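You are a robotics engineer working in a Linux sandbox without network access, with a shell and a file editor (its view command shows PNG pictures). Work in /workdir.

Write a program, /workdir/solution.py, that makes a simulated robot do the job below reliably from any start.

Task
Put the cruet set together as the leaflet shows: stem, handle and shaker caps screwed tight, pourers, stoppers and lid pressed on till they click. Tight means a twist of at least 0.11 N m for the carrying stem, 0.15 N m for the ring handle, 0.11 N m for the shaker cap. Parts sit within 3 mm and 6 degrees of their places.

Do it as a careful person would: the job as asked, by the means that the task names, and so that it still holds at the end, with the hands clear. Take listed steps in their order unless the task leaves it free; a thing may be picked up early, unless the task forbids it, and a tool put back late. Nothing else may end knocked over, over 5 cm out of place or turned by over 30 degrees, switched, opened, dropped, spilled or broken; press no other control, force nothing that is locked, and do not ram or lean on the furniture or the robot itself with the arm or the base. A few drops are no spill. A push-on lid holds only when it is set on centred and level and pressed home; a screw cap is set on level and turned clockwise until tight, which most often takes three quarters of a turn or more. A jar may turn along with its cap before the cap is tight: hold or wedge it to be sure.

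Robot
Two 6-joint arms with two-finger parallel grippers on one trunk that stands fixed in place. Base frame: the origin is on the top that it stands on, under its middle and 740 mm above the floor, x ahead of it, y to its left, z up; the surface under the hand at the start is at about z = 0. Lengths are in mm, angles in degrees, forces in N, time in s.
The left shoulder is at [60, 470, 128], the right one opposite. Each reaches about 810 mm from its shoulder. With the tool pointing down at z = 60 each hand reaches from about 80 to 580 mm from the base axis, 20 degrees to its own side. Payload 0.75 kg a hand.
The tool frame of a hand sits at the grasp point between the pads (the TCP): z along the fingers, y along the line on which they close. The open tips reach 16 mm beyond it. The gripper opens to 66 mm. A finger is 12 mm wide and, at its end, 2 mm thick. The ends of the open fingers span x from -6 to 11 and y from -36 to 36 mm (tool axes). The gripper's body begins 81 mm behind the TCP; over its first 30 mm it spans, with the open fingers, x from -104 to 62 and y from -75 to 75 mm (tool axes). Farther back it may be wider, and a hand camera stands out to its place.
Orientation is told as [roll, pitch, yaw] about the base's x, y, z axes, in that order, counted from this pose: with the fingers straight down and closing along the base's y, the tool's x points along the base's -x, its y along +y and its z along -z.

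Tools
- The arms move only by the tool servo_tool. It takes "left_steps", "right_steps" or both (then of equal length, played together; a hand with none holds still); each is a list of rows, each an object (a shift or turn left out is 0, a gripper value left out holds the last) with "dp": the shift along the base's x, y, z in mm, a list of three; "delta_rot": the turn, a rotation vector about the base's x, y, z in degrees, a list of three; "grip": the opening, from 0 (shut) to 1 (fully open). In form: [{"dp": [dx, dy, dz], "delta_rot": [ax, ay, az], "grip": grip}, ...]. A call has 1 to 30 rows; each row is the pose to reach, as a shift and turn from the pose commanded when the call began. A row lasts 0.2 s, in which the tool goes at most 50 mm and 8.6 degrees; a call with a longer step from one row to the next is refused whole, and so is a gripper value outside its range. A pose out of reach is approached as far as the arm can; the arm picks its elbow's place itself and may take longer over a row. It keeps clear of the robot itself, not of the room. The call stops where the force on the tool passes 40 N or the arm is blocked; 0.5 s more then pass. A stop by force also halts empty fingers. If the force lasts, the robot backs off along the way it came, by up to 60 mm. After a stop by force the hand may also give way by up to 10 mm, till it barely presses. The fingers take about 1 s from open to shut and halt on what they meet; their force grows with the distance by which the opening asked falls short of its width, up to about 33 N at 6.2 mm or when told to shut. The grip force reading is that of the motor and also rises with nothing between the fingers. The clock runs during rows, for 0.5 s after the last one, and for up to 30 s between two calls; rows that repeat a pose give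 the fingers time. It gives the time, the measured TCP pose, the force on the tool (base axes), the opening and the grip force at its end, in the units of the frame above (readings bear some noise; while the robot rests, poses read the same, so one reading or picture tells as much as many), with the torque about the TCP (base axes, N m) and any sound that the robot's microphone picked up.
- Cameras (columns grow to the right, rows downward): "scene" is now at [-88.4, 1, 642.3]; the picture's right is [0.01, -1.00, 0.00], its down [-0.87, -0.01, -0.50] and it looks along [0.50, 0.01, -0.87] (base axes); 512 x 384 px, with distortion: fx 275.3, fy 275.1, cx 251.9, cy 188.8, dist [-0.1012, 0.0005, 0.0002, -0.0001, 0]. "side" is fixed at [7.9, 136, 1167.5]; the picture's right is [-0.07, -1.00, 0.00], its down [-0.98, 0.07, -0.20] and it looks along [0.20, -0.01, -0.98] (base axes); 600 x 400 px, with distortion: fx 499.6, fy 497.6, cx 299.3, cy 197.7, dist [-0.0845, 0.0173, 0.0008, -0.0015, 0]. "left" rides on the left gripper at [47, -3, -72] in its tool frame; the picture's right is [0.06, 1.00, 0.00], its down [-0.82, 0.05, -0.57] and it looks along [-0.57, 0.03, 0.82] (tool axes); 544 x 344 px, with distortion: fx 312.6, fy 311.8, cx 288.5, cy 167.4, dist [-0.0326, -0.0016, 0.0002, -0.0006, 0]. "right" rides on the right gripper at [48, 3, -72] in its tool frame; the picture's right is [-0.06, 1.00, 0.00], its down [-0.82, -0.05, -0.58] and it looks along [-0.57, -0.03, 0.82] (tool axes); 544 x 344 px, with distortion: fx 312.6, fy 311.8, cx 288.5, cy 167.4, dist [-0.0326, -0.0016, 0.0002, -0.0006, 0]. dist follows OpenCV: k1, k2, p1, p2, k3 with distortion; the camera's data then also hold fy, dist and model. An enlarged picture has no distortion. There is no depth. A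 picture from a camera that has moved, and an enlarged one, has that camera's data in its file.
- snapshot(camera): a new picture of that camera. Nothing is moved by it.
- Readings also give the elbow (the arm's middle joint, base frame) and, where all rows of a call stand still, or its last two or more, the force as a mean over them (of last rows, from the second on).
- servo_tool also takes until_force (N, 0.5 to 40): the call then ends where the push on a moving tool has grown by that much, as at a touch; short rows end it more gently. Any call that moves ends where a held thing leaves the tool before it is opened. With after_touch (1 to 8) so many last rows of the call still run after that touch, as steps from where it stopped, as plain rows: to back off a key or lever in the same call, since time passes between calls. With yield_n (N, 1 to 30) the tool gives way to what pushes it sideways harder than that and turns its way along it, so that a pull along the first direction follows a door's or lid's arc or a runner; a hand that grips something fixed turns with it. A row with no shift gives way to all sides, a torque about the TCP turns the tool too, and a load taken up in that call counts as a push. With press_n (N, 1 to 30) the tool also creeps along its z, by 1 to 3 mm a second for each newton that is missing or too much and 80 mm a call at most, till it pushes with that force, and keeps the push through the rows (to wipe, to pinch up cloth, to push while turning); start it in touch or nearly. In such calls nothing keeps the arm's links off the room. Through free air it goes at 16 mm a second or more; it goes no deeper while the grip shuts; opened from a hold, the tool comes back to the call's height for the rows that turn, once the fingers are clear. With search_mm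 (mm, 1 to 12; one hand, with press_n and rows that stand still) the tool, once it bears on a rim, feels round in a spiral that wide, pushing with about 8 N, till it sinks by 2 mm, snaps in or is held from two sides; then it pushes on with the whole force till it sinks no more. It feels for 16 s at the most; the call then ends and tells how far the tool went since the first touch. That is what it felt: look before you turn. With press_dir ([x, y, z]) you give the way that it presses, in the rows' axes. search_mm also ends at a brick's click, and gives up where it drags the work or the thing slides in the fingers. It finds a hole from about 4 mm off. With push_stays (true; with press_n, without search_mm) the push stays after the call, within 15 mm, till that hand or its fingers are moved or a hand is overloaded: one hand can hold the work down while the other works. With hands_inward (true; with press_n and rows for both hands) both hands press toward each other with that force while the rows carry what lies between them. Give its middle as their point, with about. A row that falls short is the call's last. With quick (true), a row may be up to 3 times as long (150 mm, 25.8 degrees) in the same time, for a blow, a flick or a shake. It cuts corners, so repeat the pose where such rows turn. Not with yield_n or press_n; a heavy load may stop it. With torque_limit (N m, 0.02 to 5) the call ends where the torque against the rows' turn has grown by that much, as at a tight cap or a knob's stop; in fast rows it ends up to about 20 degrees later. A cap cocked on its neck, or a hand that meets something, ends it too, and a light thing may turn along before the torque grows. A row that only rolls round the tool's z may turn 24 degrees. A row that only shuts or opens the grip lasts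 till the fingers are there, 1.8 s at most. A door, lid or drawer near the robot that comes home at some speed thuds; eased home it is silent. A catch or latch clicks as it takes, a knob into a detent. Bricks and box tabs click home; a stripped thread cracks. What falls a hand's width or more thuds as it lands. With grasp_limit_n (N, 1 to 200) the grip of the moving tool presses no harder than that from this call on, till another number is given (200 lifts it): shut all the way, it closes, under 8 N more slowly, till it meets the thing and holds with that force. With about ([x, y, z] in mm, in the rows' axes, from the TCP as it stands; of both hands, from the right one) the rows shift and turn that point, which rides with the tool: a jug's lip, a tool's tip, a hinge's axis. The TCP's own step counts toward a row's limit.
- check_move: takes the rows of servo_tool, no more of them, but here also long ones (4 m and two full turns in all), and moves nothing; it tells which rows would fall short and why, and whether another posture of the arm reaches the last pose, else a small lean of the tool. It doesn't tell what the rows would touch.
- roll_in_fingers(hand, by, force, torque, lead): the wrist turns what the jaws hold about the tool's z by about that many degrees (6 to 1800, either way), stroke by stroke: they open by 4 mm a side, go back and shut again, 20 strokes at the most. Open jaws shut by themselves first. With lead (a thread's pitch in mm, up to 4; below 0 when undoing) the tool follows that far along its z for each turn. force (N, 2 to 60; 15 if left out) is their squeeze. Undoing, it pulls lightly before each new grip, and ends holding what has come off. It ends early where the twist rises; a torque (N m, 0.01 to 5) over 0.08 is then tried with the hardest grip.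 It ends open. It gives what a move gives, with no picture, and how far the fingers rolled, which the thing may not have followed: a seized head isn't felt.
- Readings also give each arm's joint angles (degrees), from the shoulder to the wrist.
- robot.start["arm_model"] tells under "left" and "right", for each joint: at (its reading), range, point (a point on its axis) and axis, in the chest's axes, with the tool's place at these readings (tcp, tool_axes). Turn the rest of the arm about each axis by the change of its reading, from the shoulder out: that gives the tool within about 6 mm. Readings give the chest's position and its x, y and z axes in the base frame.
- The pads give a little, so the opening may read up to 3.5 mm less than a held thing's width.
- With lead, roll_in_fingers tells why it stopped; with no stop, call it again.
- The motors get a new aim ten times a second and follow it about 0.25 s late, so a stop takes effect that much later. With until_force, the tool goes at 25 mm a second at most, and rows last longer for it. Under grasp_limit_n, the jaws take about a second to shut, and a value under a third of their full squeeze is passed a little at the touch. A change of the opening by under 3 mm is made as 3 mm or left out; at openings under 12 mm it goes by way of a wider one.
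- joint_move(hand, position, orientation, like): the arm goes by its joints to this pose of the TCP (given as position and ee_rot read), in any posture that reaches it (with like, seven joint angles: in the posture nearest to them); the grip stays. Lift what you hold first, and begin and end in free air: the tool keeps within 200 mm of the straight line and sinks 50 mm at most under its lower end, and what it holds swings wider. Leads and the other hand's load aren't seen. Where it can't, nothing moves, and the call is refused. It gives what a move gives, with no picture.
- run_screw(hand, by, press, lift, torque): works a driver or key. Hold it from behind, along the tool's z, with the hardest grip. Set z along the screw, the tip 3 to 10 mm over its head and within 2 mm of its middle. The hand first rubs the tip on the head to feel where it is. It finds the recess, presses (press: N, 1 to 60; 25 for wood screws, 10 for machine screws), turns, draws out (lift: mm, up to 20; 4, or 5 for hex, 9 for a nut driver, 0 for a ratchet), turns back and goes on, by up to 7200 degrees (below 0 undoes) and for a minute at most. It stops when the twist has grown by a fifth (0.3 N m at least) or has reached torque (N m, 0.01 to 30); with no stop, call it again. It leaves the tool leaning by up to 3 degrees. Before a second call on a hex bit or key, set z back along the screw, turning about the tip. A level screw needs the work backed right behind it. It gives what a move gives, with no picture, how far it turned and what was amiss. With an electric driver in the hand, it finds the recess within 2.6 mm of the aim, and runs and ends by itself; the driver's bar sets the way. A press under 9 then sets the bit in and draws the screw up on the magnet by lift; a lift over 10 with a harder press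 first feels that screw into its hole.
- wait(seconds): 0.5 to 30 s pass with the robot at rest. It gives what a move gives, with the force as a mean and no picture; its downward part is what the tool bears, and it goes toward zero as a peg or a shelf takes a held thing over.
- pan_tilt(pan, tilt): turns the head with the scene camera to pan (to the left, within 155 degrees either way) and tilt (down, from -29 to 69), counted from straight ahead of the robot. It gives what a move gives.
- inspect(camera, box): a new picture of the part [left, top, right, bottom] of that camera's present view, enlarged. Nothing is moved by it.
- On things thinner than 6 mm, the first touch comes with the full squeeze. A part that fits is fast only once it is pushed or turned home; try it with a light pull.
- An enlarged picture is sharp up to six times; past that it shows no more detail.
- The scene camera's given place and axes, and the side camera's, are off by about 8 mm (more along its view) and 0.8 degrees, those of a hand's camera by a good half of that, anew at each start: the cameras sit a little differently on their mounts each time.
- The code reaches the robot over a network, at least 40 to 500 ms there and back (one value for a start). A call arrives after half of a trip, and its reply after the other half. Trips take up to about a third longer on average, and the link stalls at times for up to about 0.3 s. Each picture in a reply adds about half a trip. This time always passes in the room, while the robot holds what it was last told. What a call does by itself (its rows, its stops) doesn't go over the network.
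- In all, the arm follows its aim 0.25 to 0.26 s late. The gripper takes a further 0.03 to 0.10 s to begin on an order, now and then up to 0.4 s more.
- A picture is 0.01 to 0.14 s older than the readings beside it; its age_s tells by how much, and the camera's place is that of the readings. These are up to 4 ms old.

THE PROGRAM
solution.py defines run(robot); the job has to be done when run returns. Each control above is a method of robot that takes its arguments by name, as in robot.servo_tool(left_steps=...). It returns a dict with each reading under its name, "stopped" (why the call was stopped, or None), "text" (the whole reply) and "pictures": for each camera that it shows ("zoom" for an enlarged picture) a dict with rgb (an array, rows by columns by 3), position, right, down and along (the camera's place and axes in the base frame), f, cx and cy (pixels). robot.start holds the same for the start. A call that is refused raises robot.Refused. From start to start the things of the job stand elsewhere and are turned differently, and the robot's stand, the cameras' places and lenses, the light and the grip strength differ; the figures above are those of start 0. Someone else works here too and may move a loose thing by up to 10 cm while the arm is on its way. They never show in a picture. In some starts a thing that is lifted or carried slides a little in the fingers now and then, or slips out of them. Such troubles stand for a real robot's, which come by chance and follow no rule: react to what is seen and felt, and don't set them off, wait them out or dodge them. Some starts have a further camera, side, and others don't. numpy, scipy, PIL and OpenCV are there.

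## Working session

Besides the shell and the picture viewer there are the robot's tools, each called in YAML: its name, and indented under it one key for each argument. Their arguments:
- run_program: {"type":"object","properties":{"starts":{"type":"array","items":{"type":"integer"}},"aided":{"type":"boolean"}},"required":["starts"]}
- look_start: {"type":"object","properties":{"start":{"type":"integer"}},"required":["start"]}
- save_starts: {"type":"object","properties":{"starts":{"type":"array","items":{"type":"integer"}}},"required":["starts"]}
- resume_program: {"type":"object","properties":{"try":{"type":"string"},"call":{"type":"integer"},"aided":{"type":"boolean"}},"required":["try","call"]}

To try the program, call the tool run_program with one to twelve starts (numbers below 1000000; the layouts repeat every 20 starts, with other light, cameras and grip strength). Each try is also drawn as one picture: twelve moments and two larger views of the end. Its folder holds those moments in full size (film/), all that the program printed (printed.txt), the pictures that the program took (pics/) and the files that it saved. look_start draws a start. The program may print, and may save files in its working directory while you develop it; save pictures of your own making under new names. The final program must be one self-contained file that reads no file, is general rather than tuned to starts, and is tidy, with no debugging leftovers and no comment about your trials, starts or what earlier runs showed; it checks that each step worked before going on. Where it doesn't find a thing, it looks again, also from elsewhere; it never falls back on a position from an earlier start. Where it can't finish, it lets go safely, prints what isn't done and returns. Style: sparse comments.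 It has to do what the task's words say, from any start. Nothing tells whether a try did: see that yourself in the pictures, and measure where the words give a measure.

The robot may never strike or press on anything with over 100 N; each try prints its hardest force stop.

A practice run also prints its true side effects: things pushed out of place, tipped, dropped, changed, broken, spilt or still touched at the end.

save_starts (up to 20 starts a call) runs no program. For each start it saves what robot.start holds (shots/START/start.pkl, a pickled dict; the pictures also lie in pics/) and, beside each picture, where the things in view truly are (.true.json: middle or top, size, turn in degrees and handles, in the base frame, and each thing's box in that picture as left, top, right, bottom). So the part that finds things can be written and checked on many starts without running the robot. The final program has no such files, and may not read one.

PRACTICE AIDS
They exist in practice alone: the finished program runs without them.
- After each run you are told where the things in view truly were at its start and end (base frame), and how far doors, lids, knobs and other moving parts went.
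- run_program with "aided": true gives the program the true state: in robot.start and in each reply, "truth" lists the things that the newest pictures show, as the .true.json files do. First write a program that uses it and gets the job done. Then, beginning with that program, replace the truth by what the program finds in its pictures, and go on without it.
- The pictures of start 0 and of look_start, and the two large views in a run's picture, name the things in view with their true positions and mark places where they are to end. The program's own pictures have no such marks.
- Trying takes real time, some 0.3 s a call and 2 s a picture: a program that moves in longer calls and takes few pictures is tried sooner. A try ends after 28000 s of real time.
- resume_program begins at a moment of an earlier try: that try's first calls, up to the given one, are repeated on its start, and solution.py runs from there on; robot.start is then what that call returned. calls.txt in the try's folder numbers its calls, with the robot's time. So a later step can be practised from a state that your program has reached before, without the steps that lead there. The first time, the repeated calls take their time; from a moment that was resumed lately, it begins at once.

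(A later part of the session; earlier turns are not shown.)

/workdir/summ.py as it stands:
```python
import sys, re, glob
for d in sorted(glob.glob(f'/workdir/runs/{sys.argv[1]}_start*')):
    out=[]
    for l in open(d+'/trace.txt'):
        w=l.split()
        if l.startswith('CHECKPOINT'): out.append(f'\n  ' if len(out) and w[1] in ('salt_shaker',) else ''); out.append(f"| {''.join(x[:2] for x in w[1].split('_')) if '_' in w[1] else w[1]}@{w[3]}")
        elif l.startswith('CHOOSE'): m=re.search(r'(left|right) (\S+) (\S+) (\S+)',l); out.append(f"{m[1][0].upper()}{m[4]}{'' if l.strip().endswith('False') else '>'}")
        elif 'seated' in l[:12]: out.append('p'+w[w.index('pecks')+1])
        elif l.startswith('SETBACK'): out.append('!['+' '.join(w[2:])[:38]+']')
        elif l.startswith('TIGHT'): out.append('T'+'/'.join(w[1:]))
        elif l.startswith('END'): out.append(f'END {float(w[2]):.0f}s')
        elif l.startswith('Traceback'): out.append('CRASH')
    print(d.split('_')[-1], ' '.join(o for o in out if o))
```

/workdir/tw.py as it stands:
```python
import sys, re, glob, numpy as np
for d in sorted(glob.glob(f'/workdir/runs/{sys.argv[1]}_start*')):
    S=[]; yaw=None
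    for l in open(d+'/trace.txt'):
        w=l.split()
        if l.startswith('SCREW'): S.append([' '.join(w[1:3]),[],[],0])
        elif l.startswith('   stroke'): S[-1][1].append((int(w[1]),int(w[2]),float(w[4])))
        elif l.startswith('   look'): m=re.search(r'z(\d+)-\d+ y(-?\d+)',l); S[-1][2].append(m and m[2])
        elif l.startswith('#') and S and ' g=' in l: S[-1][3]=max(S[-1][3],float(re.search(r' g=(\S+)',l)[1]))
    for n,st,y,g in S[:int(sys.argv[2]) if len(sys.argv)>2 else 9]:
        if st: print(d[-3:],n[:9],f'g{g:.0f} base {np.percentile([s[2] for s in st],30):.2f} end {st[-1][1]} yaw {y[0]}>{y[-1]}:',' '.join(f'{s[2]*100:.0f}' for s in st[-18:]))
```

run_program:
  starts: [181,183,184,185,186,187,189,190,194,196,198,199]
  aided: true

```text
start 181: the program ran to its end; ended at 1620 s after 903 calls; force stops 0; side effects: none; picture: runs/024_start181/film.png
truly, at the start (base frame, mm): cruet block middle [278.0, -37.0, 23.0], turned -88.0 degrees; oil cruet middle [355.0, 245.0, 57.0], turned -90.0 degrees; vinegar cruet middle [373.0, -315.0, 50.0], turned -88.0 degrees; salt shaker middle [195.0, 260.0, 35.0], turned -90.0 degrees; pepper shaker middle [214.0, -336.0, 35.0], turned -88.0 degrees; toothpick pot middle [195.0, 138.0, 39.0], turned -90.0 degrees; carrying stem middle [370.0, 140.0, 69.0], turned -90.0 degrees; ring handle middle [384.0, -214.0, 34.0], turned -88.0 degrees; oil pourer middle [275.0, 260.0, 24.0], turned -90.0 degrees; oil stopper middle [311.0, 171.0, 12.0], turned -174.0 degrees; vinegar pourer middle [262.0, -280.0, 17.0], turned -13.0 degrees; vinegar stopper middle [314.0, -293.0, 12.0], turned -124.0 degrees; shaker cap middle [195.0, 200.0, 11.0], turned -90.0 degrees; shaker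 cap middle [211.0, -276.0, 11.0], turned -88.0 degrees; toothpick lid middle [209.0, -214.0, 14.0], turned -88.0 degrees; leaflet middle [553.0, 215.0, 133.0], turned -94.0 degrees
truly, at the end (base frame, mm): cruet block middle [278.0, -40.0, 23.0], turned -90.0 degrees; oil cruet middle [314.0, 23.0, 66.0], turned -104.0 degrees; vinegar cruet middle [315.0, -103.0, 59.0], turned 136.0 degrees; salt shaker middle [245.0, 26.0, 44.0], turned 88.0 degrees; pepper shaker middle [246.0, -106.0, 44.0], turned -2.0 degrees; toothpick pot middle [246.0, -40.0, 48.0], turned 83.0 degrees; carrying stem middle [314.0, -40.0, 100.0], turned -149.0 degrees; ring handle middle [314.0, -40.0, 185.0], turned 95.0 degrees; oil pourer middle [314.0, 23.0, 125.0], turned -36.0 degrees; oil stopper middle [314.0, 23.0, 140.0], turned 88.0 degrees; vinegar pourer middle [315.0, -103.0, 112.0], turned -178.0 degrees; vinegar stopper middle [315.0, -103.0, 127.0], turned 134.0 degrees; shaker cap middle [245.0, 26.0, 72.0], turned -136.0 degrees; shaker cap middle [246.0, -106.0, 72.0], turned -88.0 degrees; toothpick lid middle [246.0, -40.0, 85.0], turned 50.0 degrees; parts tray middle [296.0, -273.0, 9.0], turned -88.0 degrees
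The cruet set is put together.

start 183: the program ran to its end; ended at 1775 s after 1038 calls; force stops 0; side effects: none; picture: runs/024_start183/film.png
truly, at the start (base frame, mm): cruet block middle [169.0, 15.0, 23.0], turned -89.0 degrees; oil cruet middle [265.0, 267.0, 57.0], turned -113.0 degrees; vinegar cruet middle [259.0, -272.0, 50.0], turned -88.0 degrees; salt shaker middle [95.0, 310.0, 35.0], turned -90.0 degrees; pepper shaker middle [100.0, -293.0, 35.0], turned -88.0 degrees; toothpick pot middle [95.0, 188.0, 39.0], turned -90.0 degrees; carrying stem middle [270.0, 190.0, 69.0], turned -90.0 degrees; ring handle middle [270.0, -172.0, 34.0], turned -88.0 degrees; oil pourer middle [175.0, 310.0, 24.0], turned -90.0 degrees; oil stopper middle [147.0, 235.0, 12.0], turned 145.0 degrees; vinegar pourer middle [187.0, -264.0, 17.0], turned 7.0 degrees; vinegar stopper middle [200.0, -222.0, 12.0], turned -67.0 degrees; shaker cap middle [95.0, 250.0, 11.0], turned -90.0 degrees; shaker cap middle [97.0, -233.0, 11.0], turned -88.0 degrees; toothpick lid middle [95.0, -171.0, 14.0], turned -88.0 degrees; leaflet middle [456.0, 317.0, 133.0], turned -96.0 degrees
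truly, at the end (base frame, mm): cruet block middle [169.0, 15.0, 23.0], turned -89.0 degrees; oil cruet middle [204.0, 78.0, 66.0], turned 84.0 degrees; vinegar cruet middle [206.0, -47.0, 59.0], turned 137.0 degrees; salt shaker middle [136.0, 81.0, 44.0], turned 88.0 degrees; pepper shaker middle [137.0, -51.0, 44.0], turned 88.0 degrees; toothpick pot middle [137.0, 15.0, 48.0], turned 45.0 degrees; carrying stem middle [205.0, 16.0, 100.0], turned -136.0 degrees; ring handle middle [205.0, 16.0, 185.0], turned -86.0 degrees; oil pourer middle [204.0, 78.0, 125.0], turned -119.0 degrees; oil stopper middle [204.0, 78.0, 140.0], turned 47.0 degrees; vinegar pourer middle [206.0, -47.0, 112.0], turned -93.0 degrees; vinegar stopper middle [206.0, -47.0, 127.0], turned -118.0 degrees; shaker cap middle [136.0, 81.0, 72.0], turned -62.0 degrees; shaker cap middle [137.0, -51.0, 72.0], turned -60.0 degrees; toothpick lid middle [137.0, 15.0, 85.0], turned 47.0 degrees; leaflet middle [456.0, 317.0, 133.0], turned -96.0 degrees
The cruet set is put together.

start 184: the program ran to its end; ended at 1403 s after 857 calls; force stops 0; side effects: none; picture: runs/024_start184/film.png
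truly, at the start (base frame, mm): cruet block middle [329.0, -15.0, 23.0], turned -87.0 degrees; oil cruet middle [417.0, 246.0, 57.0], turned 73.0 degrees; vinegar cruet middle [416.0, -290.0, 50.0], turned -90.0 degrees; salt shaker middle [255.0, 305.0, 35.0], turned -90.0 degrees; pepper shaker middle [256.0, -304.0, 35.0], turned -90.0 degrees; toothpick pot middle [255.0, 183.0, 39.0], turned -90.0 degrees; carrying stem middle [430.0, 185.0, 69.0], turned -90.0 degrees; ring handle middle [431.0, -190.0, 34.0], turned -90.0 degrees; oil pourer middle [304.0, 290.0, 17.0], turned -129.0 degrees; oil stopper middle [335.0, 245.0, 15.0], turned -90.0 degrees; vinegar pourer middle [336.0, -304.0, 24.0], turned -90.0 degrees; vinegar stopper middle [336.0, -244.0, 15.0], turned -90.0 degrees; shaker cap middle [255.0, 245.0, 11.0], turned -90.0 degrees; shaker cap middle [256.0, -244.0, 11.0], turned -90.0 degrees; toothpick lid middle [256.0, -182.0, 14.0], turned -90.0 degrees; parts tray middle [341.0, -244.0, 9.0], turned -90.0 degrees
truly, at the end (base frame, mm): cruet block middle [327.0, -18.0, 23.0], turned -89.0 degrees; oil cruet middle [363.0, 46.0, 66.0], turned -107.0 degrees; vinegar cruet middle [365.0, -79.0, 59.0], turned 110.0 degrees; salt shaker middle [293.0, 48.0, 44.0], turned 89.0 degrees; pepper shaker middle [296.0, -84.0, 44.0], turned 89.0 degrees; toothpick pot middle [294.0, -19.0, 48.0], turned 124.0 degrees; carrying stem middle [363.0, -17.0, 100.0], turned -170.0 degrees; ring handle middle [430.0, -191.0, 34.0], turned -90.0 degrees; oil pourer middle [363.0, 46.0, 125.0], turned -80.0 degrees; oil stopper middle [363.0, 46.0, 140.0], turned -149.0 degrees; vinegar pourer middle [365.0, -79.0, 112.0], turned 31.0 degrees;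 vinegar stopper middle [365.0, -79.0, 127.0], turned -139.0 degrees; shaker cap middle [293.0, 48.0, 72.0], turned -132.0 degrees; shaker cap middle [296.0, -84.0, 72.0], turned -92.0 degrees; toothpick lid middle [294.0, -19.0, 85.0], turned 46.0 degrees; parts tray middle [340.0, 245.0, 9.0], turned -90.0 degrees
Setback: neither arm can bring the ring to its place
Setback: neither arm can bring the ring to its place
Setback: neither arm can bring the ring to its place
Setback: neither arm can bring the ring to its place
Setback: neither arm can bring the ring to its place
Setback: neither arm can bring the ring to its place
Setback: neither arm can bring the ring to its place
Not done: ring

start 185: the program ran to its end; ended at 1695 s after 1004 calls; force stops 0; side effects: none; picture: runs/024_start185/film.png
truly, at the start (base frame, mm): cruet block middle [273.0, -30.0, 23.0], turned 9.0 degrees; oil cruet middle [355.0, 245.0, 57.0], turned -90.0 degrees; vinegar cruet middle [349.0, -342.0, 50.0], turned -91.0 degrees; salt shaker middle [195.0, 260.0, 35.0], turned -90.0 degrees; pepper shaker middle [189.0, -356.0, 35.0], turned -91.0 degrees; toothpick pot middle [195.0, 138.0, 39.0], turned -90.0 degrees; carrying stem middle [370.0, 140.0, 69.0], turned -90.0 degrees; ring handle middle [365.0, -243.0, 34.0], turned -91.0 degrees; oil pourer middle [275.0, 260.0, 24.0], turned -90.0 degrees; oil stopper middle [281.0, 186.0, 12.0], turned 100.0 degrees; vinegar pourer middle [269.0, -357.0, 24.0], turned -91.0 degrees; vinegar stopper middle [292.0, -305.0, 12.0], turned -110.0 degrees; shaker cap middle [195.0, 200.0, 11.0], turned -90.0 degrees; shaker cap middle [190.0, -296.0, 11.0], turned -91.0 degrees; toothpick lid middle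 [190.0, -234.0, 14.0], turned -91.0 degrees; leaflet middle [532.0, 262.0, 133.0], turned -91.0 degrees
truly, at the end (base frame, mm): cruet block middle [273.0, -30.0, 23.0], turned 9.0 degrees; oil cruet middle [207.0, -3.0, 66.0], turned -69.0 degrees; vinegar cruet middle [330.0, 16.0, 59.0], turned 106.0 degrees; salt shaker middle [213.0, -72.0, 44.0], turned 6.0 degrees; pepper shaker middle [344.0, -52.0, 44.0], turned -173.0 degrees; toothpick pot middle [278.0, -62.0, 48.0], turned -82.0 degrees; carrying stem middle [268.0, 6.0, 100.0], turned 128.0 degrees; ring handle middle [268.0, 6.0, 185.0], turned -167.0 degrees; oil pourer middle [207.0, -3.0, 125.0], turned -141.0 degrees; oil stopper middle [207.0, -3.0, 140.0], turned 128.0 degrees; vinegar pourer middle [330.0, 16.0, 112.0], turned -127.0 degrees; vinegar stopper middle [330.0, 16.0, 127.0], turned -67.0 degrees; shaker cap middle [213.0, -72.0, 72.0], turned -128.0 degrees; shaker cap middle [344.0, -52.0, 72.0], turned 37.0 degrees; toothpick lid middle [278.0, -62.0, 85.0], turned -127.0 degrees; parts tray middle [272.0, -298.0, 9.0], turned -91.0 degrees
Setback: the salt shaker is not where it was seen
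The cruet set is put together.

start 186: the program ran to its end; ended at 694 s after 480 calls; force stops 0; side effects: none; picture: runs/024_start186/film.png
truly, at the start (base frame, mm): cruet block middle [273.0, -42.0, 23.0], turned -91.0 degrees; oil cruet middle [356.0, 219.0, 57.0], turned -166.0 degrees; vinegar cruet middle [354.0, -342.0, 50.0], turned -95.0 degrees; salt shaker middle [195.0, 249.0, 35.0], turned -86.0 degrees; pepper shaker middle [193.0, -344.0, 35.0], turned -95.0 degrees; toothpick pot middle [204.0, 127.0, 39.0], turned -86.0 degrees; carrying stem middle [379.0, 142.0, 69.0], turned -86.0 degrees; ring handle middle [377.0, -243.0, 34.0], turned -95.0 degrees; oil pourer middle [275.0, 255.0, 24.0], turned -86.0 degrees; oil stopper middle [280.0, 195.0, 15.0], turned -86.0 degrees; vinegar pourer middle [273.0, -350.0, 24.0], turned -95.0 degrees; vinegar stopper middle [249.0, -295.0, 12.0], turned -167.0 degrees; shaker cap middle [200.0, 189.0, 11.0], turned -86.0 degrees; shaker cap middle [198.0, -284.0, 11.0], turned -95.0 degrees; toothpick lid middle [203.0, -222.0, 14.0], turned -95.0 degrees; parts tray middle [283.0, -291.0, 9.0], turned -95.0 degrees
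truly, at the end (base frame, mm): cruet block middle [273.0, -42.0, 23.0], turned -91.0 degrees; oil cruet middle [311.0, 21.0, 66.0], turned 33.0 degrees; vinegar cruet middle [309.0, -107.0, 59.0], turned 144.0 degrees; salt shaker middle [291.0, 227.0, 21.0], turned -155.0 degrees; pepper shaker middle [192.0, -344.0, 35.0], turned -95.0 degrees; toothpick pot middle [203.0, 129.0, 39.0], turned -86.0 degrees; carrying stem middle [309.0, -43.0, 100.0], turned -140.0 degrees; ring handle middle [376.0, -244.0, 34.0], turned -95.0 degrees; oil pourer middle [311.0, 21.0, 125.0], turned -28.0 degrees; oil stopper middle [311.0, 21.0, 140.0], turned -148.0 degrees; vinegar pourer middle [309.0, -107.0, 112.0], turned -173.0 degrees; vinegar stopper middle [309.0, -107.0, 127.0], turned -126.0 degrees; shaker cap middle [199.0, 190.0, 11.0], turned -86.0 degrees; shaker cap middle [197.0, -284.0, 11.0], turned -95.0 degrees; toothpick lid middle [203.0, -222.0, 14.0], turned -95.0 degrees; parts tray middle [282.0, -291.0, 9.0], turned -95.0 degrees
Setback: the salt shaker has slipped out of the fingers
Setback: neither arm can bring the salt shaker to its place
Setback: neither arm can bring the salt shaker to its place
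Setback: neither arm can bring the salt shaker to its place
Setback: neither arm can bring the salt shaker to its place
Setback: neither arm can bring the salt shaker to its place
Setback: neither arm can bring the salt shaker to its place
Not done: salt shaker, pepper shaker, salt cap, pepper cap, pot, lid, ring

start 187: the program ran to its end; ended at 1782 s after 1087 calls; force stops 0; side effects: none; picture: runs/024_start187/film.png
truly, at the start (base frame, mm): cruet block middle [278.0, -53.0, 23.0], turned -72.0 degrees; oil cruet middle [356.0, 247.0, 57.0], turned -100.0 degrees; vinegar cruet middle [365.0, -357.0, 50.0], turned -89.0 degrees; salt shaker middle [200.0, 289.0, 35.0], turned -100.0 degrees; pepper shaker middle [205.0, -374.0, 35.0], turned -89.0 degrees; toothpick pot middle [180.0, 169.0, 39.0], turned -100.0 degrees; carrying stem middle [353.0, 141.0, 69.0], turned -100.0 degrees; ring handle middle [379.0, -257.0, 34.0], turned -89.0 degrees; oil pourer middle [299.0, 192.0, 17.0], turned 173.0 degrees; oil stopper middle [241.0, 193.0, 12.0], turned -25.0 degrees; vinegar pourer middle [307.0, -342.0, 17.0], turned 80.0 degrees; vinegar stopper middle [250.0, -300.0, 12.0], turned -58.0 degrees; shaker cap middle [190.0, 230.0, 11.0], turned -100.0 degrees; shaker cap middle [204.0, -314.0, 11.0], turned -89.0 degrees; toothpick lid middle [204.0, -252.0, 14.0], turned -89.0 degrees; parts tray middle [289.0, -313.0, 9.0], turned -89.0 degrees
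truly, at the end (base frame, mm): cruet block middle [278.0, -53.0, 23.0], turned -72.0 degrees; oil cruet middle [294.0, 17.0, 66.0], turned 114.0 degrees; vinegar cruet middle [332.0, -102.0, 59.0], turned 113.0 degrees; salt shaker middle [227.0, -1.0, 44.0], turned 105.0 degrees; pepper shaker middle [267.0, -126.0, 44.0], turned 106.0 degrees; toothpick pot middle [247.0, -63.0, 48.0], turned 68.0 degrees; carrying stem middle [313.0, -42.0, 100.0], turned -172.0 degrees; ring handle middle [313.0, -42.0, 185.0], turned 99.0 degrees; oil pourer middle [294.0, 17.0, 125.0], turned 105.0 degrees; oil stopper middle [294.0, 17.0, 140.0], turned 78.0 degrees; vinegar pourer middle [332.0, -102.0, 112.0], turned -37.0 degrees; vinegar stopper middle [332.0, -102.0, 127.0], turned -117.0 degrees; shaker cap middle [227.0, -1.0, 72.0], turned 3.0 degrees; shaker cap middle [267.0, -126.0, 72.0], turned -29.0 degrees; toothpick lid middle [247.0, -63.0, 85.0], turned 63.0 degrees; parts tray middle [288.0, -314.0, 9.0], turned -89.0 degrees
Setback: the oil cruet is not where it was seen
Setback: the oil cruet is not where it was seen
Setback: the oil cruet is not to be found
Setback: the oil cruet is not where it was seen
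Setback: the oil cruet is not to be found
The cruet set is put together.

start 189: the program ran to its end; ended at 2000 s after 1193 calls; force stops 0; side effects: none; picture: runs/024_start189/film.png
truly, at the start (base frame, mm): cruet block middle [243.0, -19.0, 23.0], turned 3.0 degrees; oil cruet middle [362.0, 289.0, 57.0], turned -94.0 degrees; vinegar cruet middle [368.0, -295.0, 50.0], turned -90.0 degrees; salt shaker middle [203.0, 315.0, 35.0], turned -94.0 degrees; pepper shaker middle [208.0, -310.0, 35.0], turned -90.0 degrees; toothpick pot middle [195.0, 193.0, 39.0], turned -94.0 degrees; carrying stem middle [370.0, 184.0, 69.0], turned -94.0 degrees; ring handle middle [383.0, -195.0, 34.0], turned -90.0 degrees; oil pourer middle [283.0, 310.0, 24.0], turned -94.0 degrees; oil stopper middle [326.0, 234.0, 12.0], turned -94.0 degrees; vinegar pourer middle [262.0, -319.0, 17.0], turned -64.0 degrees; vinegar stopper middle [288.0, -250.0, 15.0], turned -90.0 degrees; shaker cap middle [199.0, 255.0, 11.0], turned -94.0 degrees; shaker cap middle [208.0, -250.0, 11.0], turned -90.0 degrees; toothpick lid middle [208.0, -188.0, 14.0], turned -90.0 degrees; parts tray middle [293.0, -250.0, 9.0], turned -90.0 degrees
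truly, at the end (base frame, mm): cruet block middle [243.0, -18.0, 23.0], turned 3.0 degrees; oil cruet middle [178.0, 14.0, 66.0], turned -133.0 degrees; vinegar cruet middle [304.0, 21.0, 59.0], turned 113.0 degrees; salt shaker middle [178.0, -54.0, 44.0], turned -180.0 degrees; pepper shaker middle [310.0, -48.0, 44.0], turned -180.0 degrees; toothpick pot middle [245.0, -51.0, 48.0], turned -155.0 degrees; carrying stem middle [241.0, 18.0, 100.0], turned 89.0 degrees; ring handle middle [241.0, 18.0, 185.0], turned 3.0 degrees; oil pourer middle [178.0, 14.0, 125.0], turned 149.0 degrees; oil stopper middle [178.0, 14.0, 140.0], turned 121.0 degrees; vinegar pourer middle [304.0, 21.0, 112.0], turned -82.0 degrees; vinegar stopper middle [304.0, 21.0, 127.0], turned -11.0 degrees; shaker cap middle [178.0, -54.0, 72.0], turned 71.0 degrees; shaker cap middle [310.0, -48.0, 72.0], turned 92.0 degrees; toothpick lid middle [245.0, -51.0, 86.0], turned -131.0 degrees; parts tray middle [280.0, 251.0, 9.0], turned -94.0 degrees
Setback: the oil cruet is not where it was seen
Setback: the oil cruet is not to be found
Setback: the stem is not where it was seen
The cruet set is put together.

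start 190: the program ran to its end; ended at 1737 s after 1144 calls; force stops 1, the hardest at 41 N; side effects: none; picture: runs/024_start190/film.png
truly, at the start (base frame, mm): cruet block middle [169.0, -15.0, 23.0], turned -95.0 degrees; oil cruet middle [257.0, 296.0, 57.0], turned -90.0 degrees; vinegar cruet middle [255.0, -295.0, 50.0], turned -90.0 degrees; salt shaker middle [97.0, 310.0, 35.0], turned -90.0 degrees; pepper shaker middle [95.0, -310.0, 35.0], turned -90.0 degrees; toothpick pot middle [98.0, 188.0, 39.0], turned -90.0 degrees; carrying stem middle [273.0, 191.0, 69.0], turned -90.0 degrees; ring handle middle [270.0, -195.0, 34.0], turned -90.0 degrees; oil pourer middle [177.0, 310.0, 24.0], turned -90.0 degrees; oil stopper middle [208.0, 242.0, 12.0], turned -38.0 degrees; vinegar pourer middle [152.0, -299.0, 17.0], turned -149.0 degrees; vinegar stopper middle [195.0, -265.0, 12.0], turned 83.0 degrees; shaker cap middle [97.0, 250.0, 11.0], turned -90.0 degrees; shaker cap middle [95.0, -250.0, 11.0], turned -90.0 degrees; toothpick lid middle [95.0, -188.0, 14.0], turned -90.0 degrees; leaflet middle [452.0, 257.0, 133.0], turned -92.0 degrees
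truly, at the end (base frame, mm): cruet block middle [169.0, -15.0, 23.0], turned -95.0 degrees; oil cruet middle [212.0, 44.0, 66.0], turned 106.0 degrees; vinegar cruet middle [200.0, -81.0, 59.0], turned 131.0 degrees; salt shaker middle [143.0, 53.0, 44.0], turned 82.0 degrees; pepper shaker middle [131.0, -78.0, 44.0], turned 172.0 degrees; toothpick pot middle [137.0, -12.0, 48.0], turned 106.0 degrees; carrying stem middle [205.0, -19.0, 100.0], turned -125.0 degrees; ring handle middle [205.0, -19.0, 185.0], turned -94.0 degrees; oil pourer middle [212.0, 44.0, 125.0], turned -121.0 degrees; oil stopper middle [212.0, 44.0, 140.0], turned 44.0 degrees; vinegar pourer middle [200.0, -81.0, 112.0], turned -125.0 degrees; vinegar stopper middle [200.0, -81.0, 127.0], turned -158.0 degrees; shaker cap middle [143.0, 53.0, 72.0], turned -153.0 degrees; shaker cap middle [131.0, -78.0, 72.0], turned -128.0 degrees; toothpick lid middle [137.0, -12.0, 85.0], turned 40.0 degrees; parts tray middle [185.0, 254.0, 9.0], turned -89.0 degrees
Setback: the oil stopper is not where it was seen
Setback: the left arm was stopped on its way
The cruet set is put together.

start 194: the program ran to its end; ended at 1523 s after 971 calls; force stops 0; side effects: none; picture: runs/024_start194/film.png
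truly, at the start (base frame, mm): cruet block middle [286.0, -49.0, 23.0], turned -24.0 degrees; oil cruet middle [402.0, 235.0, 57.0], turned -90.0 degrees; vinegar cruet middle [405.0, -345.0, 50.0], turned -90.0 degrees; salt shaker middle [242.0, 249.0, 35.0], turned -90.0 degrees; pepper shaker middle [245.0, -360.0, 35.0], turned -90.0 degrees; toothpick pot middle [243.0, 127.0, 39.0], turned -90.0 degrees; carrying stem middle [418.0, 130.0, 69.0], turned -90.0 degrees; ring handle middle [420.0, -245.0, 34.0], turned -90.0 degrees; oil pourer middle [342.0, 236.0, 17.0], turned 14.0 degrees; oil stopper middle [290.0, 238.0, 12.0], turned 110.0 degrees; vinegar pourer middle [297.0, -384.0, 17.0], turned -148.0 degrees; vinegar stopper middle [301.0, -308.0, 12.0], turned -103.0 degrees; shaker cap middle [242.0, 189.0, 11.0], turned -90.0 degrees; shaker cap middle [245.0, -300.0, 11.0], turned -90.0 degrees; toothpick lid middle [245.0, -238.0, 14.0], turned -90.0 degrees; parts tray middle [330.0, -300.0, 9.0], turned -90.0 degrees
truly, at the end (base frame, mm): cruet block middle [285.0, -49.0, 23.0], turned -24.0 degrees; oil cruet middle [243.0, 8.0, 66.0], turned -103.0 degrees; vinegar cruet middle [357.0, -42.0, 59.0], turned 104.0 degrees; salt shaker middle [211.0, -53.0, 44.0], turned 64.0 degrees; pepper shaker middle [332.0, -106.0, 44.0], turned 154.0 degrees; toothpick pot middle [272.0, -79.0, 48.0], turned -110.0 degrees; carrying stem middle [300.0, -16.0, 100.0], turned -158.0 degrees; ring handle middle [300.0, -16.0, 185.0], turned 162.0 degrees; oil pourer middle [243.0, 8.0, 125.0], turned 137.0 degrees; oil stopper middle [243.0, 9.0, 140.0], turned 63.0 degrees; vinegar pourer middle [357.0, -42.0, 112.0], turned -114.0 degrees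; vinegar stopper middle [357.0, -42.0, 127.0], turned -48.0 degrees; shaker cap middle [211.0, -53.0, 72.0], turned -146.0 degrees; shaker cap middle [332.0, -106.0, 72.0], turned 34.0 degrees; toothpick lid middle [272.0, -79.0, 85.0], turned 20.0 degrees; parts tray middle [327.0, -302.0, 9.0], turned -90.0 degrees
The cruet set is put together.

start 196: the program ran to its end; ended at 817 s after 452 calls; force stops 0; side effects: none; picture: runs/024_start196/film.png
truly, at the start (base frame, mm): cruet block middle [266.0, -66.0, 23.0], turned -12.0 degrees; oil cruet middle [350.0, 237.0, 57.0], turned -89.0 degrees; vinegar cruet middle [365.0, -341.0, 50.0], turned -87.0 degrees; salt shaker middle [190.0, 250.0, 35.0], turned -89.0 degrees; pepper shaker middle [206.0, -363.0, 35.0], turned -87.0 degrees; toothpick pot middle [191.0, 128.0, 39.0], turned -89.0 degrees; carrying stem middle [366.0, 132.0, 69.0], turned -89.0 degrees; ring handle middle [376.0, -240.0, 34.0], turned -87.0 degrees; oil pourer middle [320.0, 173.0, 17.0], turned -154.0 degrees; oil stopper middle [252.0, 241.0, 12.0], turned 48.0 degrees; vinegar pourer middle [286.0, -360.0, 24.0], turned -87.0 degrees; vinegar stopper middle [280.0, -272.0, 12.0], turned -172.0 degrees; shaker cap middle [190.0, 190.0, 11.0], turned -89.0 degrees; shaker cap middle [203.0, -303.0, 11.0], turned -87.0 degrees; toothpick lid middle [200.0, -241.0, 14.0], turned -87.0 degrees; parts tray middle [288.0, -299.0, 9.0], turned -87.0 degrees
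truly, at the end (base frame, mm): cruet block middle [265.0, -69.0, 23.0], turned -12.0 degrees; oil cruet middle [210.0, -21.0, 66.0], turned 55.0 degrees; vinegar cruet middle [335.0, -47.0, 59.0], turned 115.0 degrees; salt shaker middle [205.0, 263.0, 35.0], turned -75.0 degrees; pepper shaker middle [205.0, -363.0, 35.0], turned -88.0 degrees; toothpick pot middle [206.0, 126.0, 39.0], turned -90.0 degrees; carrying stem middle [273.0, -34.0, 100.0], turned -161.0 degrees; ring handle middle [375.0, -241.0, 34.0], turned -88.0 degrees; oil pourer middle [210.0, -21.0, 125.0], turned 107.0 degrees; oil stopper middle [269.0, 239.0, 12.0], turned 26.0 degrees; vinegar pourer middle [335.0, -47.0, 112.0], turned 83.0 degrees; vinegar stopper middle [278.0, -275.0, 12.0], turned -100.0 degrees; shaker cap middle [205.0, 188.0, 11.0], turned -90.0 degrees; shaker cap middle [202.0, -303.0, 11.0], turned -88.0 degrees; toothpick lid middle [200.0, -241.0, 14.0], turned -88.0 degrees; parts tray middle [287.0, -300.0, 9.0], turned -88.0 degrees
Setback: the fingers do not get down to the oil stopper
Setback: the fingers do not get down to the oil stopper
Setback: the fingers do not get down to the oil stopper
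Setback: the fingers do not get down to the oil stopper
Setback: the fingers do not get down to the oil stopper
Setback: the fingers do not get down to the oil stopper
Setback: the fingers do not get down to the oil stopper
Not done: oil stopper, vinegar stopper, salt shaker, pepper shaker, salt cap, pepper cap, pot, lid, ring

start 198: the program ran to its end; ended at 1652 s after 860 calls; force stops 0; side effects: none; picture: runs/024_start198/film.png
truly, at the start (base frame, mm): cruet block middle [296.0, -20.0, 23.0], turned -10.0 degrees; oil cruet middle [407.0, 245.0, 57.0], turned -89.0 degrees; vinegar cruet middle [401.0, -317.0, 50.0], turned -86.0 degrees; salt shaker middle [246.0, 257.0, 35.0], turned -89.0 degrees; pepper shaker middle [243.0, -344.0, 35.0], turned -86.0 degrees; toothpick pot middle [248.0, 135.0, 39.0], turned -89.0 degrees; carrying stem middle [423.0, 140.0, 69.0], turned -89.0 degrees; ring handle middle [409.0, -216.0, 34.0], turned -86.0 degrees; oil pourer middle [350.0, 236.0, 17.0], turned -90.0 degrees; oil stopper middle [356.0, 172.0, 12.0], turned -147.0 degrees; vinegar pourer middle [304.0, -320.0, 17.0], turned 100.0 degrees; vinegar stopper middle [344.0, -298.0, 12.0], turned -143.0 degrees; shaker cap middle [247.0, 197.0, 11.0], turned -89.0 degrees; shaker cap middle [239.0, -284.0, 11.0], turned -86.0 degrees; toothpick lid middle [234.0, -222.0, 14.0], turned -86.0 degrees; parts tray middle [332.0, 198.0, 9.0], turned -89.0 degrees
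truly, at the end (base frame, mm): cruet block middle [296.0, -14.0, 23.0], turned -8.0 degrees; oil cruet middle [239.0, 30.0, 66.0], turned -90.0 degrees; vinegar cruet middle [364.0, 13.0, 59.0], turned 121.0 degrees; salt shaker middle [226.0, -38.0, 44.0], turned 80.0 degrees; pepper shaker middle [357.0, -56.0, 44.0], turned 170.0 degrees; toothpick pot middle [291.0, -47.0, 48.0], turned 159.0 degrees; carrying stem middle [301.0, 22.0, 100.0], turned 143.0 degrees; ring handle middle [301.0, 22.0, 185.0], turned 45.0 degrees; oil pourer middle [239.0, 30.0, 125.0], turned 160.0 degrees; oil stopper middle [239.0, 30.0, 140.0], turned 174.0 degrees; vinegar pourer middle [364.0, 13.0, 112.0], turned -104.0 degrees; vinegar stopper middle [364.0, 13.0, 127.0], turned -86.0 degrees; shaker cap middle [226.0, -38.0, 72.0], turned -68.0 degrees; shaker cap middle [357.0, -56.0, 72.0], turned 83.0 degrees; toothpick lid middle [291.0, -47.0, 85.0], turned -138.0 degrees; parts tray middle [321.0, -280.0, 9.0], turned -86.0 degrees
Setback: the salt cap is not where it was seen
The cruet set is put together.

start 199: the program ran to its end; ended at 1718 s after 1053 calls; force stops 0; side effects: none; picture: runs/024_start199/film.png
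truly, at the start (base frame, mm): cruet block middle [271.0, -58.0, 23.0], turned -98.0 degrees; oil cruet middle [362.0, 243.0, 57.0], turned -95.0 degrees; vinegar cruet middle [355.0, -342.0, 50.0], turned -89.0 degrees; salt shaker middle [204.0, 272.0, 35.0], turned -95.0 degrees; pepper shaker middle [196.0, -360.0, 35.0], turned -89.0 degrees; toothpick pot middle [194.0, 151.0, 39.0], turned -95.0 degrees; carrying stem middle [368.0, 137.0, 69.0], turned -95.0 degrees; ring handle middle [368.0, -242.0, 34.0], turned -89.0 degrees; oil pourer middle [284.0, 265.0, 24.0], turned -95.0 degrees; oil stopper middle [279.0, 205.0, 15.0], turned -95.0 degrees; vinegar pourer middle [276.0, -359.0, 24.0], turned -89.0 degrees; vinegar stopper middle [317.0, -282.0, 12.0], turned -15.0 degrees; shaker cap middle [199.0, 212.0, 11.0], turned -95.0 degrees; shaker cap middle [194.0, -300.0, 11.0], turned -89.0 degrees; toothpick lid middle [193.0, -238.0, 14.0], turned -89.0 degrees; parts tray middle [279.0, -298.0, 9.0], turned -89.0 degrees
truly, at the end (base frame, mm): cruet block middle [272.0, -59.0, 23.0], turned -98.0 degrees; oil cruet middle [318.0, -3.0, 66.0], turned 96.0 degrees; vinegar cruet middle [299.0, -126.0, 59.0], turned 130.0 degrees; salt shaker middle [249.0, 11.0, 44.0], turned 169.0 degrees; pepper shaker middle [230.0, -119.0, 44.0], turned 79.0 degrees; toothpick pot middle [240.0, -55.0, 48.0], turned 70.0 degrees; carrying stem middle [308.0, -64.0, 100.0], turned 179.0 degrees; ring handle middle [308.0, -64.0, 185.0], turned -91.0 degrees; oil pourer middle [318.0, -3.0, 125.0], turned 167.0 degrees; oil stopper middle [318.0, -3.0, 140.0], turned -157.0 degrees; vinegar pourer middle [299.0, -126.0, 112.0], turned -142.0 degrees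; vinegar stopper middle [299.0, -126.0, 127.0], turned 140.0 degrees; shaker cap middle [249.0, 11.0, 72.0], turned -150.0 degrees; shaker cap middle [230.0, -119.0, 72.0], turned -129.0 degrees; toothpick lid middle [240.0, -55.0, 85.0], turned -66.0 degrees; parts tray middle [277.0, -301.0, 9.0], turned -90.0 degrees
Setback: the lid is not where it was seen
The cruet set is put together.
```

```bash
cd /workdir
python3 summ.py 024 | cut -c1-420
```

```text
start181 | stem@50 L10 p2 T1490/13/34 | oicr@169 L10 p1 | vicr@202 R10 p1 | oipo@236 L0 p2 | vipo@291 R63 p1 | oist@337 L75 L81 p3 | vist@401 R69 p2 
   | sash@454 L15 p1 | pesh@485 R15 p1 | saca@519 L5 p1 T548/11/46 | peca@601 R10 p1 T560/13/57 | pot@678 L15 p2 | lid@720 R5 p2 | ring@772 R10 p1 T1469/16/42 END 1616s
start183 | stem@47 L0 p4 T1514/13/31 | oicr@190 L10 p5 | vicr@258 R10 p1 | oipo@290 L5 p1 | vipo@338 R75 p3 | oist@409 L75 p1 | vist@457 R69 R75 p3 
   | sash@523 L20 p1 | pesh@558 R5 p1 | saca@591 L5 p1 T554/11/34 | peca@672 R10 p1 T560/12/36 | pot@772 L5 p7 | lid@849 R5 p1 | ring@898 R5 p2 T1466/14/43 END 1772s
start184 | stem@50 L15 p1 T1538/10/32 | oicr@172 L10 p1 | vicr@207 R10 p2 | oipo@246 L90> R69 p1 | vipo@313 R0 p2 | oist@369 L5 p1 | vist@413 R0 p2 
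   | sash@469 L15 p1 | pesh@502 R15 p1 | saca@534 L63 L100> L15 p2 T560/9/31 | peca@650 R10 p1 T560/9/44 | pot@729 L15 p2 | lid@768 R5 p1 | ring@813 ![arm can bring the ring to its place] ![arm can bring the ring to its place] ![arm can bring the ring to its place] ![arm can bring the ring to its place] ![arm can bring the ring to its place] ![arm can bring the ring to its place] ![arm can bring the ring to its place
start185 | stem@50 L5 p2 T1484/10/29 | oicr@166 L10 p1 | vicr@199 R25 p2 | oipo@242 L0 p2 | vipo@297 R10 p1 | oist@345 L81 p7 | vist@447 R69 p3 
   | sash@513 L35 ![salt shaker is not where it was seen] L30 p1 | pesh@554 R15 p1 | saca@588 L10 p5 T548/9/42 | peca@706 R0 p1 T542/11/34 | pot@785 R20 p2 | lid@827 R5 p1 | ring@872 R10 p1 T1466/12/38 END 1693s
start186 | stem@50 L15 p1 T1484/11/31 | oicr@156 L10 p1 | vicr@189 R10 p1 | oipo@223 L5 p1 | vipo@268 R0 p1 | oist@315 L5 p1 | vist@363 R81 p2 
   | sash@420 L15 ![salt shaker has slipped out of the fin] ![arm can bring the salt shaker to its p] ![arm can bring the salt shaker to its p] ![arm can bring the salt shaker to its p] ![arm can bring the salt shaker to its p] ![arm can bring the salt shaker to its p] ![arm can bring the salt shaker to its p] END 668s
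start187 | stem@48 L15 p1 T1460/13/36 | oicr@153 L10 ![oil cruet is not where it was seen] L110> ![oil cruet is not where it was seen] ![oil cruet is not to be found] L20 ![oil cruet is not where it was seen] ![oil cruet is not to be found] L20 p1 | vicr@333 R20 p1 | oipo@364 L69 p5 | vipo@443 R69 p1 | oist@492 L81 p5 | vist@568 R87 p2 
   | sash@623 L15 p1 | pesh@654 R15 p1 | saca@687 L110> L5 p1 T566/13/41 | peca@791 R5 p1 T552/14/35 | pot@887 L15 p1 | lid@919 R5 p1 | ring@962 R10 p1 T1478/15/42 END 1780s
start189 | stem@50 L0 p4 T1478/10/32 | oicr@182 L10 ![oil cruet is not where it was seen] ![oil cruet is not to be found] L25 p2 | vicr@290 R10 p1 | oipo@320 L0 p8 | vipo@435 R69 p4 | oist@510 L75 p4 | vist@585 R10 p2 
   | sash@638 L15> R15 p2 | pesh@698 R15 p1 | saca@731 L0 p3 T548/12/57 | peca@830 R0 p5 T554/12/48 | pot@939 L5 p3 | lid@986 R5 p1 | ring@1020 R15 ![stem is not where it was seen] p5 T1466/12/39 END 1997s
start190 | stem@50 L5 p2 T1478/10/36 | oicr@164 L10 p4 | vicr@222 R10 p3 | oipo@272 L5 p2 | vipo@326 R90> R69 p1 | oist@394 L81 ![oil stopper is not where it was seen] L69 p12 | vist@536 R75 p2 
   | sash@593 L15 p1 | pesh@626 R0 p2 | saca@667 L57 L5 ![left arm was stopped on its way] L5 p1 T560/13/55 | peca@779 R5 p2 T548/10/53 | pot@875 L10 p1 | lid@910 R5 p1 | ring@960 R5 p8 T1464/12/38 END 1737s
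start194 | stem@50 L10 p1 T1466/13/35 | oicr@156 L10 p1 | vicr@188 R10 p1 | oipo@221 L81 p1 | vipo@268 R100> R63 p1 | oist@333 L87 p8 | vist@438 R69 p1 
   | sash@486 L30 p1 | pesh@521 R20 p2 | saca@561 L10 p2 T548/11/62 | peca@666 R0 p1 T548/13/43 | pot@754 R20 p1 | lid@789 R5 p1 | ring@831 R20 p2 T1460/12/38 END 1522s
start196 | stem@50 L10 p1 T1490/13/30 | oicr@154 L10 p1 | vicr@187 R10 p1 | oipo@222 L69 p1 | vipo@267 R0 p1 | oist@312 L87 ![fingers do not get down to the oil sto] L87 ![fingers do not get down to the oil sto] L87 ![fingers do not get down to the oil sto] L87 ![fingers do not get down to the oil sto] L75 ![fingers do not get down to the oil sto] L93 ![fingers do not get down to the oil sto] L81 ![fingers do not get
start198 | stem@50 L5 p1 T1496/15/36 | oicr@153 L10 p1 | vicr@185 R20 p1 | oipo@216 L69 p1 | vipo@265 R69 p1 | oist@312 L75 p1 | vist@358 R69 p2 
   | sash@411 L35 p1 | pesh@445 R15 p2 | saca@484 L0 ![salt cap is not where it was seen] L0 p1 T560/13/41 | peca@572 R0 p1 T554/15/43 | pot@655 L5 p1 | lid@686 R5 p1 | ring@730 R15 p1 T1490/14/39 END 1648s
start199 | stem@50 L15 p3 T1484/12/34 | oicr@170 L10 p1 | vicr@205 R10 p1 | oipo@236 L5 p1 | vipo@285 R0 p8 | oist@395 L10 p1 | vist@440 R69 R100> L69 p7 
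   | sash@565 L15 p1 | pesh@596 R15 p5 | saca@658 L10 p1 T548/12/52 | peca@744 R10 p2 T548/13/55 | pot@831 L15 p2 | lid@871 R5 ![lid is not where it was seen] R5 p1 | ring@928 R5 p1 T1460/13/39 END 1716s
```

```bash
cd /workdir; for s in 184 187 190; do echo == $s; sed -n '/CHECKPOINT salt_cap/,/seated/p' runs/024_start$s/trace.txt | grep -E "seek|CHOOSE|found|options|SETB|survey oil|STOP" | cut -c1-260 | head -9; done; grep -B3 -A2 "STOP" runs/024_start190/trace.txt | grep -v STOPPER | grep -B3 -A2 "STOP$" | tail -8 | cut -c1-330
```

```text
== 184
   survey oilcr=0.74 oilpo=0.59 oilst=0.55 vincr=0.79 vinpo=0.66 vinst=0.61 potpo=0.54 pepsh=0.61 lidli=0.78 stest=0.79 rinri=0.82 salca=0.43 pepca=0.76 salsh=0.49
CHOOSE salt cap left 0.2 0.2 63 [236.3 240.   30.8  -8.8   0.  -27.1] False
   options [(0.41, -20), (0.38, 0), (0.33, 160), (0.32, -60), (0.28, 171), (0.28, 120)]
   found [-13.1  11.1  -1.2  -2.9   0.7 168.7] <salt cap 255,246 z4-19 y-90 t0 err [-12.3   0.7   7.1]>
CHOOSE salt cap left 7.0 180.8 100 [240.1 247.6  30.  159.9   0.   11.9] (array([206.9, 102.5,  15.1]), array([-0.9, -0.3,  0. ]))
   options [(0.73, 'up'), (0.23, -160), (0.21, 180), (0.2, 120), (0.19, -80), (0.19, -120)]
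   found [ 15.1  -3.4 -14.5 -30.3 -82.7   0. ] <salt cap 255,246 z4-19 y-90 t0 err [-4.  -0.2 -0.3]>
CHOOSE salt cap left 1.2 1.2 15 [254.5 248.8  23.5  39.9   0.   15. ] False
   found [ 0.2  1.1 -0.5  0.   0.   0. ] <salt cap 255,246 z4-19 y-90 t0 err [-3.8  0.9 -0.8]>
== 187
   survey oilcr=0.83 oilpo=0.57 oilst=0.56 vincr=0.83 vinpo=0.74 vinst=0.57 potpo=0.63 pepsh=0.69 lidli=0.85 stest=0.86 rinri=0.85 salca=0.64 pepca=0.79 salsh=0.78
CHOOSE salt cap left 8.8 21.3 110 [ 179.8  226.5   31.2 -147.1    0.   -19.9] (array([ 178.7, -132.8,   15.1]), array([ 0.2, -1. ,  0. ]))
   options [(0.88, 'up'), (0.21, -140), (0.21, 160), (0.18, -160), (0.18, -100), (0.17, -80)]
   found [  5.5   3.2 -15.1 -49.   75.6  -0. ] <salt cap 190,231 z4-19 y-100 t0 err [0.1 1.8 0.3]>
CHOOSE salt cap left 0.4 0.4 5 [ 188.3  230.9   24.7 -132.1    0.     5. ] False
   found [-0.4 -0.5 -0.4  0.   0.  -0. ] <salt cap 190,231 z4-19 y-100 t0 err [-0.3  1.2 -0.1]>
== 190
   survey oilcr=0.72 oilpo=0.52 oilst=0.40 vincr=0.76 vinpo=0.52 vinst=0.41 potpo=0.00 pepsh=0.65 lidli=0.90 stest=0.52 rinri=0.83 salca=0.54 pepca=0.78 salsh=0.74
   seek pot 0.0 False 
   seek pot 0.0 False 
CHOOSE salt cap left 1.7 1.7 57 [ 98.1 238.2  30.3  56.6   0.  -32.9] False
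   options [(0.75, 'up'), (0.43, 60), (0.41, 80), (0.36, 20), (0.32, -120), (0.31, -123)]
   found [ -1.5   2.6 -15.2 -75.1  49.5   0. ] <salt cap 100,252 z4-18 y-88 t0 err [4.4 0.5 0.2]>
CHOOSE salt cap left 0.9 0.9 5 [104.9 249.9  24.6 -78.4   0.    5. ] False
#678 t=1016.9 servo_tool left n=23 [[8.8, 9.3, -12.8], [5.2, 47.4, -129.4]]  -> p=[112.9, 235.1, 83.7] r=[15.4, -7.8, -3.1] F=[-0.2, 5.5, -1.0] M=[-0.08, 0.08, -0.06] w=60.1 g=0.0 STOP
SETBACK the left arm was stopped on its way
   fit 107 CAP call 677 share 0.75 n 204 moved [ 2.5  8.7 -0.1  0.   0.4 -2.9] at [104.3 252.5   3.9]
   found [ -1.5   2.6 -15.2 -75.1  49.5   0. ] <salt cap 100,252 z4-18 y-88 t0 err [4.4 0.5 0.2]>
CHOOSE salt cap left 0.9 0.9 5 [104.9 249.9  24.6 -78.4   0.    5. ] False
#678 t=1016.9 servo_tool left n=23 [[8.8, 9.3, -12.8], [5.2, 47.4, -129.4]]  -> p=[112.9, 235.1, 83.7] r=[15.4, -7.8, -3.1] F=[-0.2, 5.5, -1.0] M=[-0.08, 0.08, -0.06] w=60.1 g=0.0 STOP
     TEXT stops so far: 1, the hardest at 41 N | stopped in row 12 (left hand): the force on the tool passed its limit at 41 N (the readings are from after the stop); the commanded pose is now the measured one
SETBACK the left arm was stopped on its way
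```

```bash
cd /workdir; grep -E "^#67[4-9] |^#68[0-3] " runs/024_start190/trace.txt | cut -c1-200; grep -o "<pot [^>]*>" runs/024_start190/trace.txt | uniq | head -4; for s in 184 187 190; do grep -E "seek salt cap|SURVEY|survey oil" runs/024_start$s/trace.txt | awk '/survey oil/{match($0,/salca=[0-9.]*/); printf "%s ", substr($0,RSTART+6,4)} /seek/{printf "\n%s\n", $0} /SURVEY/{printf "(%s) ", $3}' | cut -c1-330 | tail -4; echo; done
```

```text
#675 t=1011.7 servo_tool left n=22 [[-155.5, -292.8, -175.7], [22.9, -24.2, 37.2]]  -> p=[94.9, 236.3, 80.2] r=[-1.9, -32.9, 60.4] F=[0.3, -1.9, 35.1] M=[-0.46, -0.58, 0.14] w=43.0 g=0.0 
#676 t=1012.7 servo_tool left n=1 [0.9]  -> p=[98.1, 237.4, 79.2] r=[-1.9, -33.1, 61.0] F=[2.0, 4.0, 33.0] M=[-0.59, -0.71, 0.23] w=60.2 g=0.4 
#678 t=1016.9 servo_tool left n=23 [[8.8, 9.3, -12.8], [5.2, 47.4, -129.4]]  -> p=[112.9, 235.1, 83.7] r=[15.4, -7.8, -3.1] F=[-0.2, 5.5, -1.0] M=[-0.08, 0.08, -0.06] w=60.1 g=0.0 STOP
#679 t=1017.7 joint_move left n=1 []  -> p=[112.9, 235.2, 83.7] r=[15.4, -7.8, -3.1] F=[-0.4, -1.6, -2.0] M=[-0.12, -0.07, 0.03] w=57.0 g=0.0 
#680 t=1022.6 servo_tool left n=21 [[133.5, 300.3, 156.2], [-17.0, 5.2, 22.9]]  -> p=[245.8, 534.5, 243.0] r=[-1.6, 0.7, 21.2] F=[4.5, 2.2, 4.5] M=[0.03, 0.09, -0.04] w=57.0 g=0.0 
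<pot 82,184 z4-74 y-115 t0 err [8.4 1.2 0. ]>
<pot 82,184 z4-74 y-115 t0 err [8.4 1.1 0. ]>
<pot 82,184 z4-74 y-115 t0 err [5.2 0.3 0.1]>
<pot 137,-13 z13-83 y106 t0 err [ 7.8 -0.3  0.3]>
   seek salt cap 0.75 (array([ 254.1, -241.7,    3.9]), array([ 0., -0.,  1.])) <salt cap 256,-244 z4-19 y-90 t0 err [-1.9  2.3  0.2]>
(11) 0.00 
   seek salt cap 0.75 (array([ 249.7, -243.7,    4. ]), array([ 0., -0.,  1.])) <salt cap 256,-244 z4-19 y-90 t0 err [-6.3  0.3  0.3]>
(50) 0.51 (56) 0.51 (179) 0.51 (214) 0.51 (253) 0.52 (320) 0.52 (376) 0.49 (420) 0.47 (476) 0.45 (510) 0.43 (542) 0.64 (657) 0.62 (736) 0.64 (776) 0.64 (820) 0.64 (827) 0.64 (833) 0.64 (839) 0.64 (845) 0.64 (851) 0.64 (857) 

   seek salt cap 0.7 (array([ 215.9, -334. ,    4.1]), array([-0.,  0.,  1.])) <salt cap 204,-314 z4-19 y-89 t0 err [ 11.9 -20.    0.4]>
(11) 0.00 
   seek salt cap 0.78 (array([ 206.9, -314.5,    4. ]), array([0., 0., 1.])) <salt cap 204,-314 z4-19 y-89 t0 err [ 2.9 -0.5  0.3]>
(48) 0.57 (54) 0.63 (160) 0.63 (170) 0.66 (179) 0.66 (240) 0.62 (249) 0.63 (309) 0.63 (340) 0.64 (371) 0.65 (450) 0.63 (499) 0.63 (575) 0.62 (630) 0.64 (662) 0.64 (695) 0.72 (799) 0.69 (894) 0.69 (927) 0.70 (969) 0.68 (1087) 

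   seek salt cap 0.73 (array([  98.9, -250.9,    3.9]), array([ 0., -0.,  1.])) <salt cap 95,-250 z4-19 y-90 t0 err [ 3.9 -0.9  0.2]>
(11) 0.00 
   seek salt cap 0.73 (array([ 101.1, -250.2,    4. ]), array([ 0., -0.,  1.])) <salt cap 95,-250 z4-19 y-90 t0 err [ 6.1 -0.2  0.3]>
(50) 0.49 (56) 0.49 (171) 0.52 (229) 0.52 (279) 0.52 (333) 0.54 (401) 0.55 (412) 0.52 (544) 0.52 (600) 0.53 (633) 0.54 (674) 0.45 (686) 0.80 (786) 0.78 (883) 0.80 (918) 0.78 (968) 0.79 (1143) 
```

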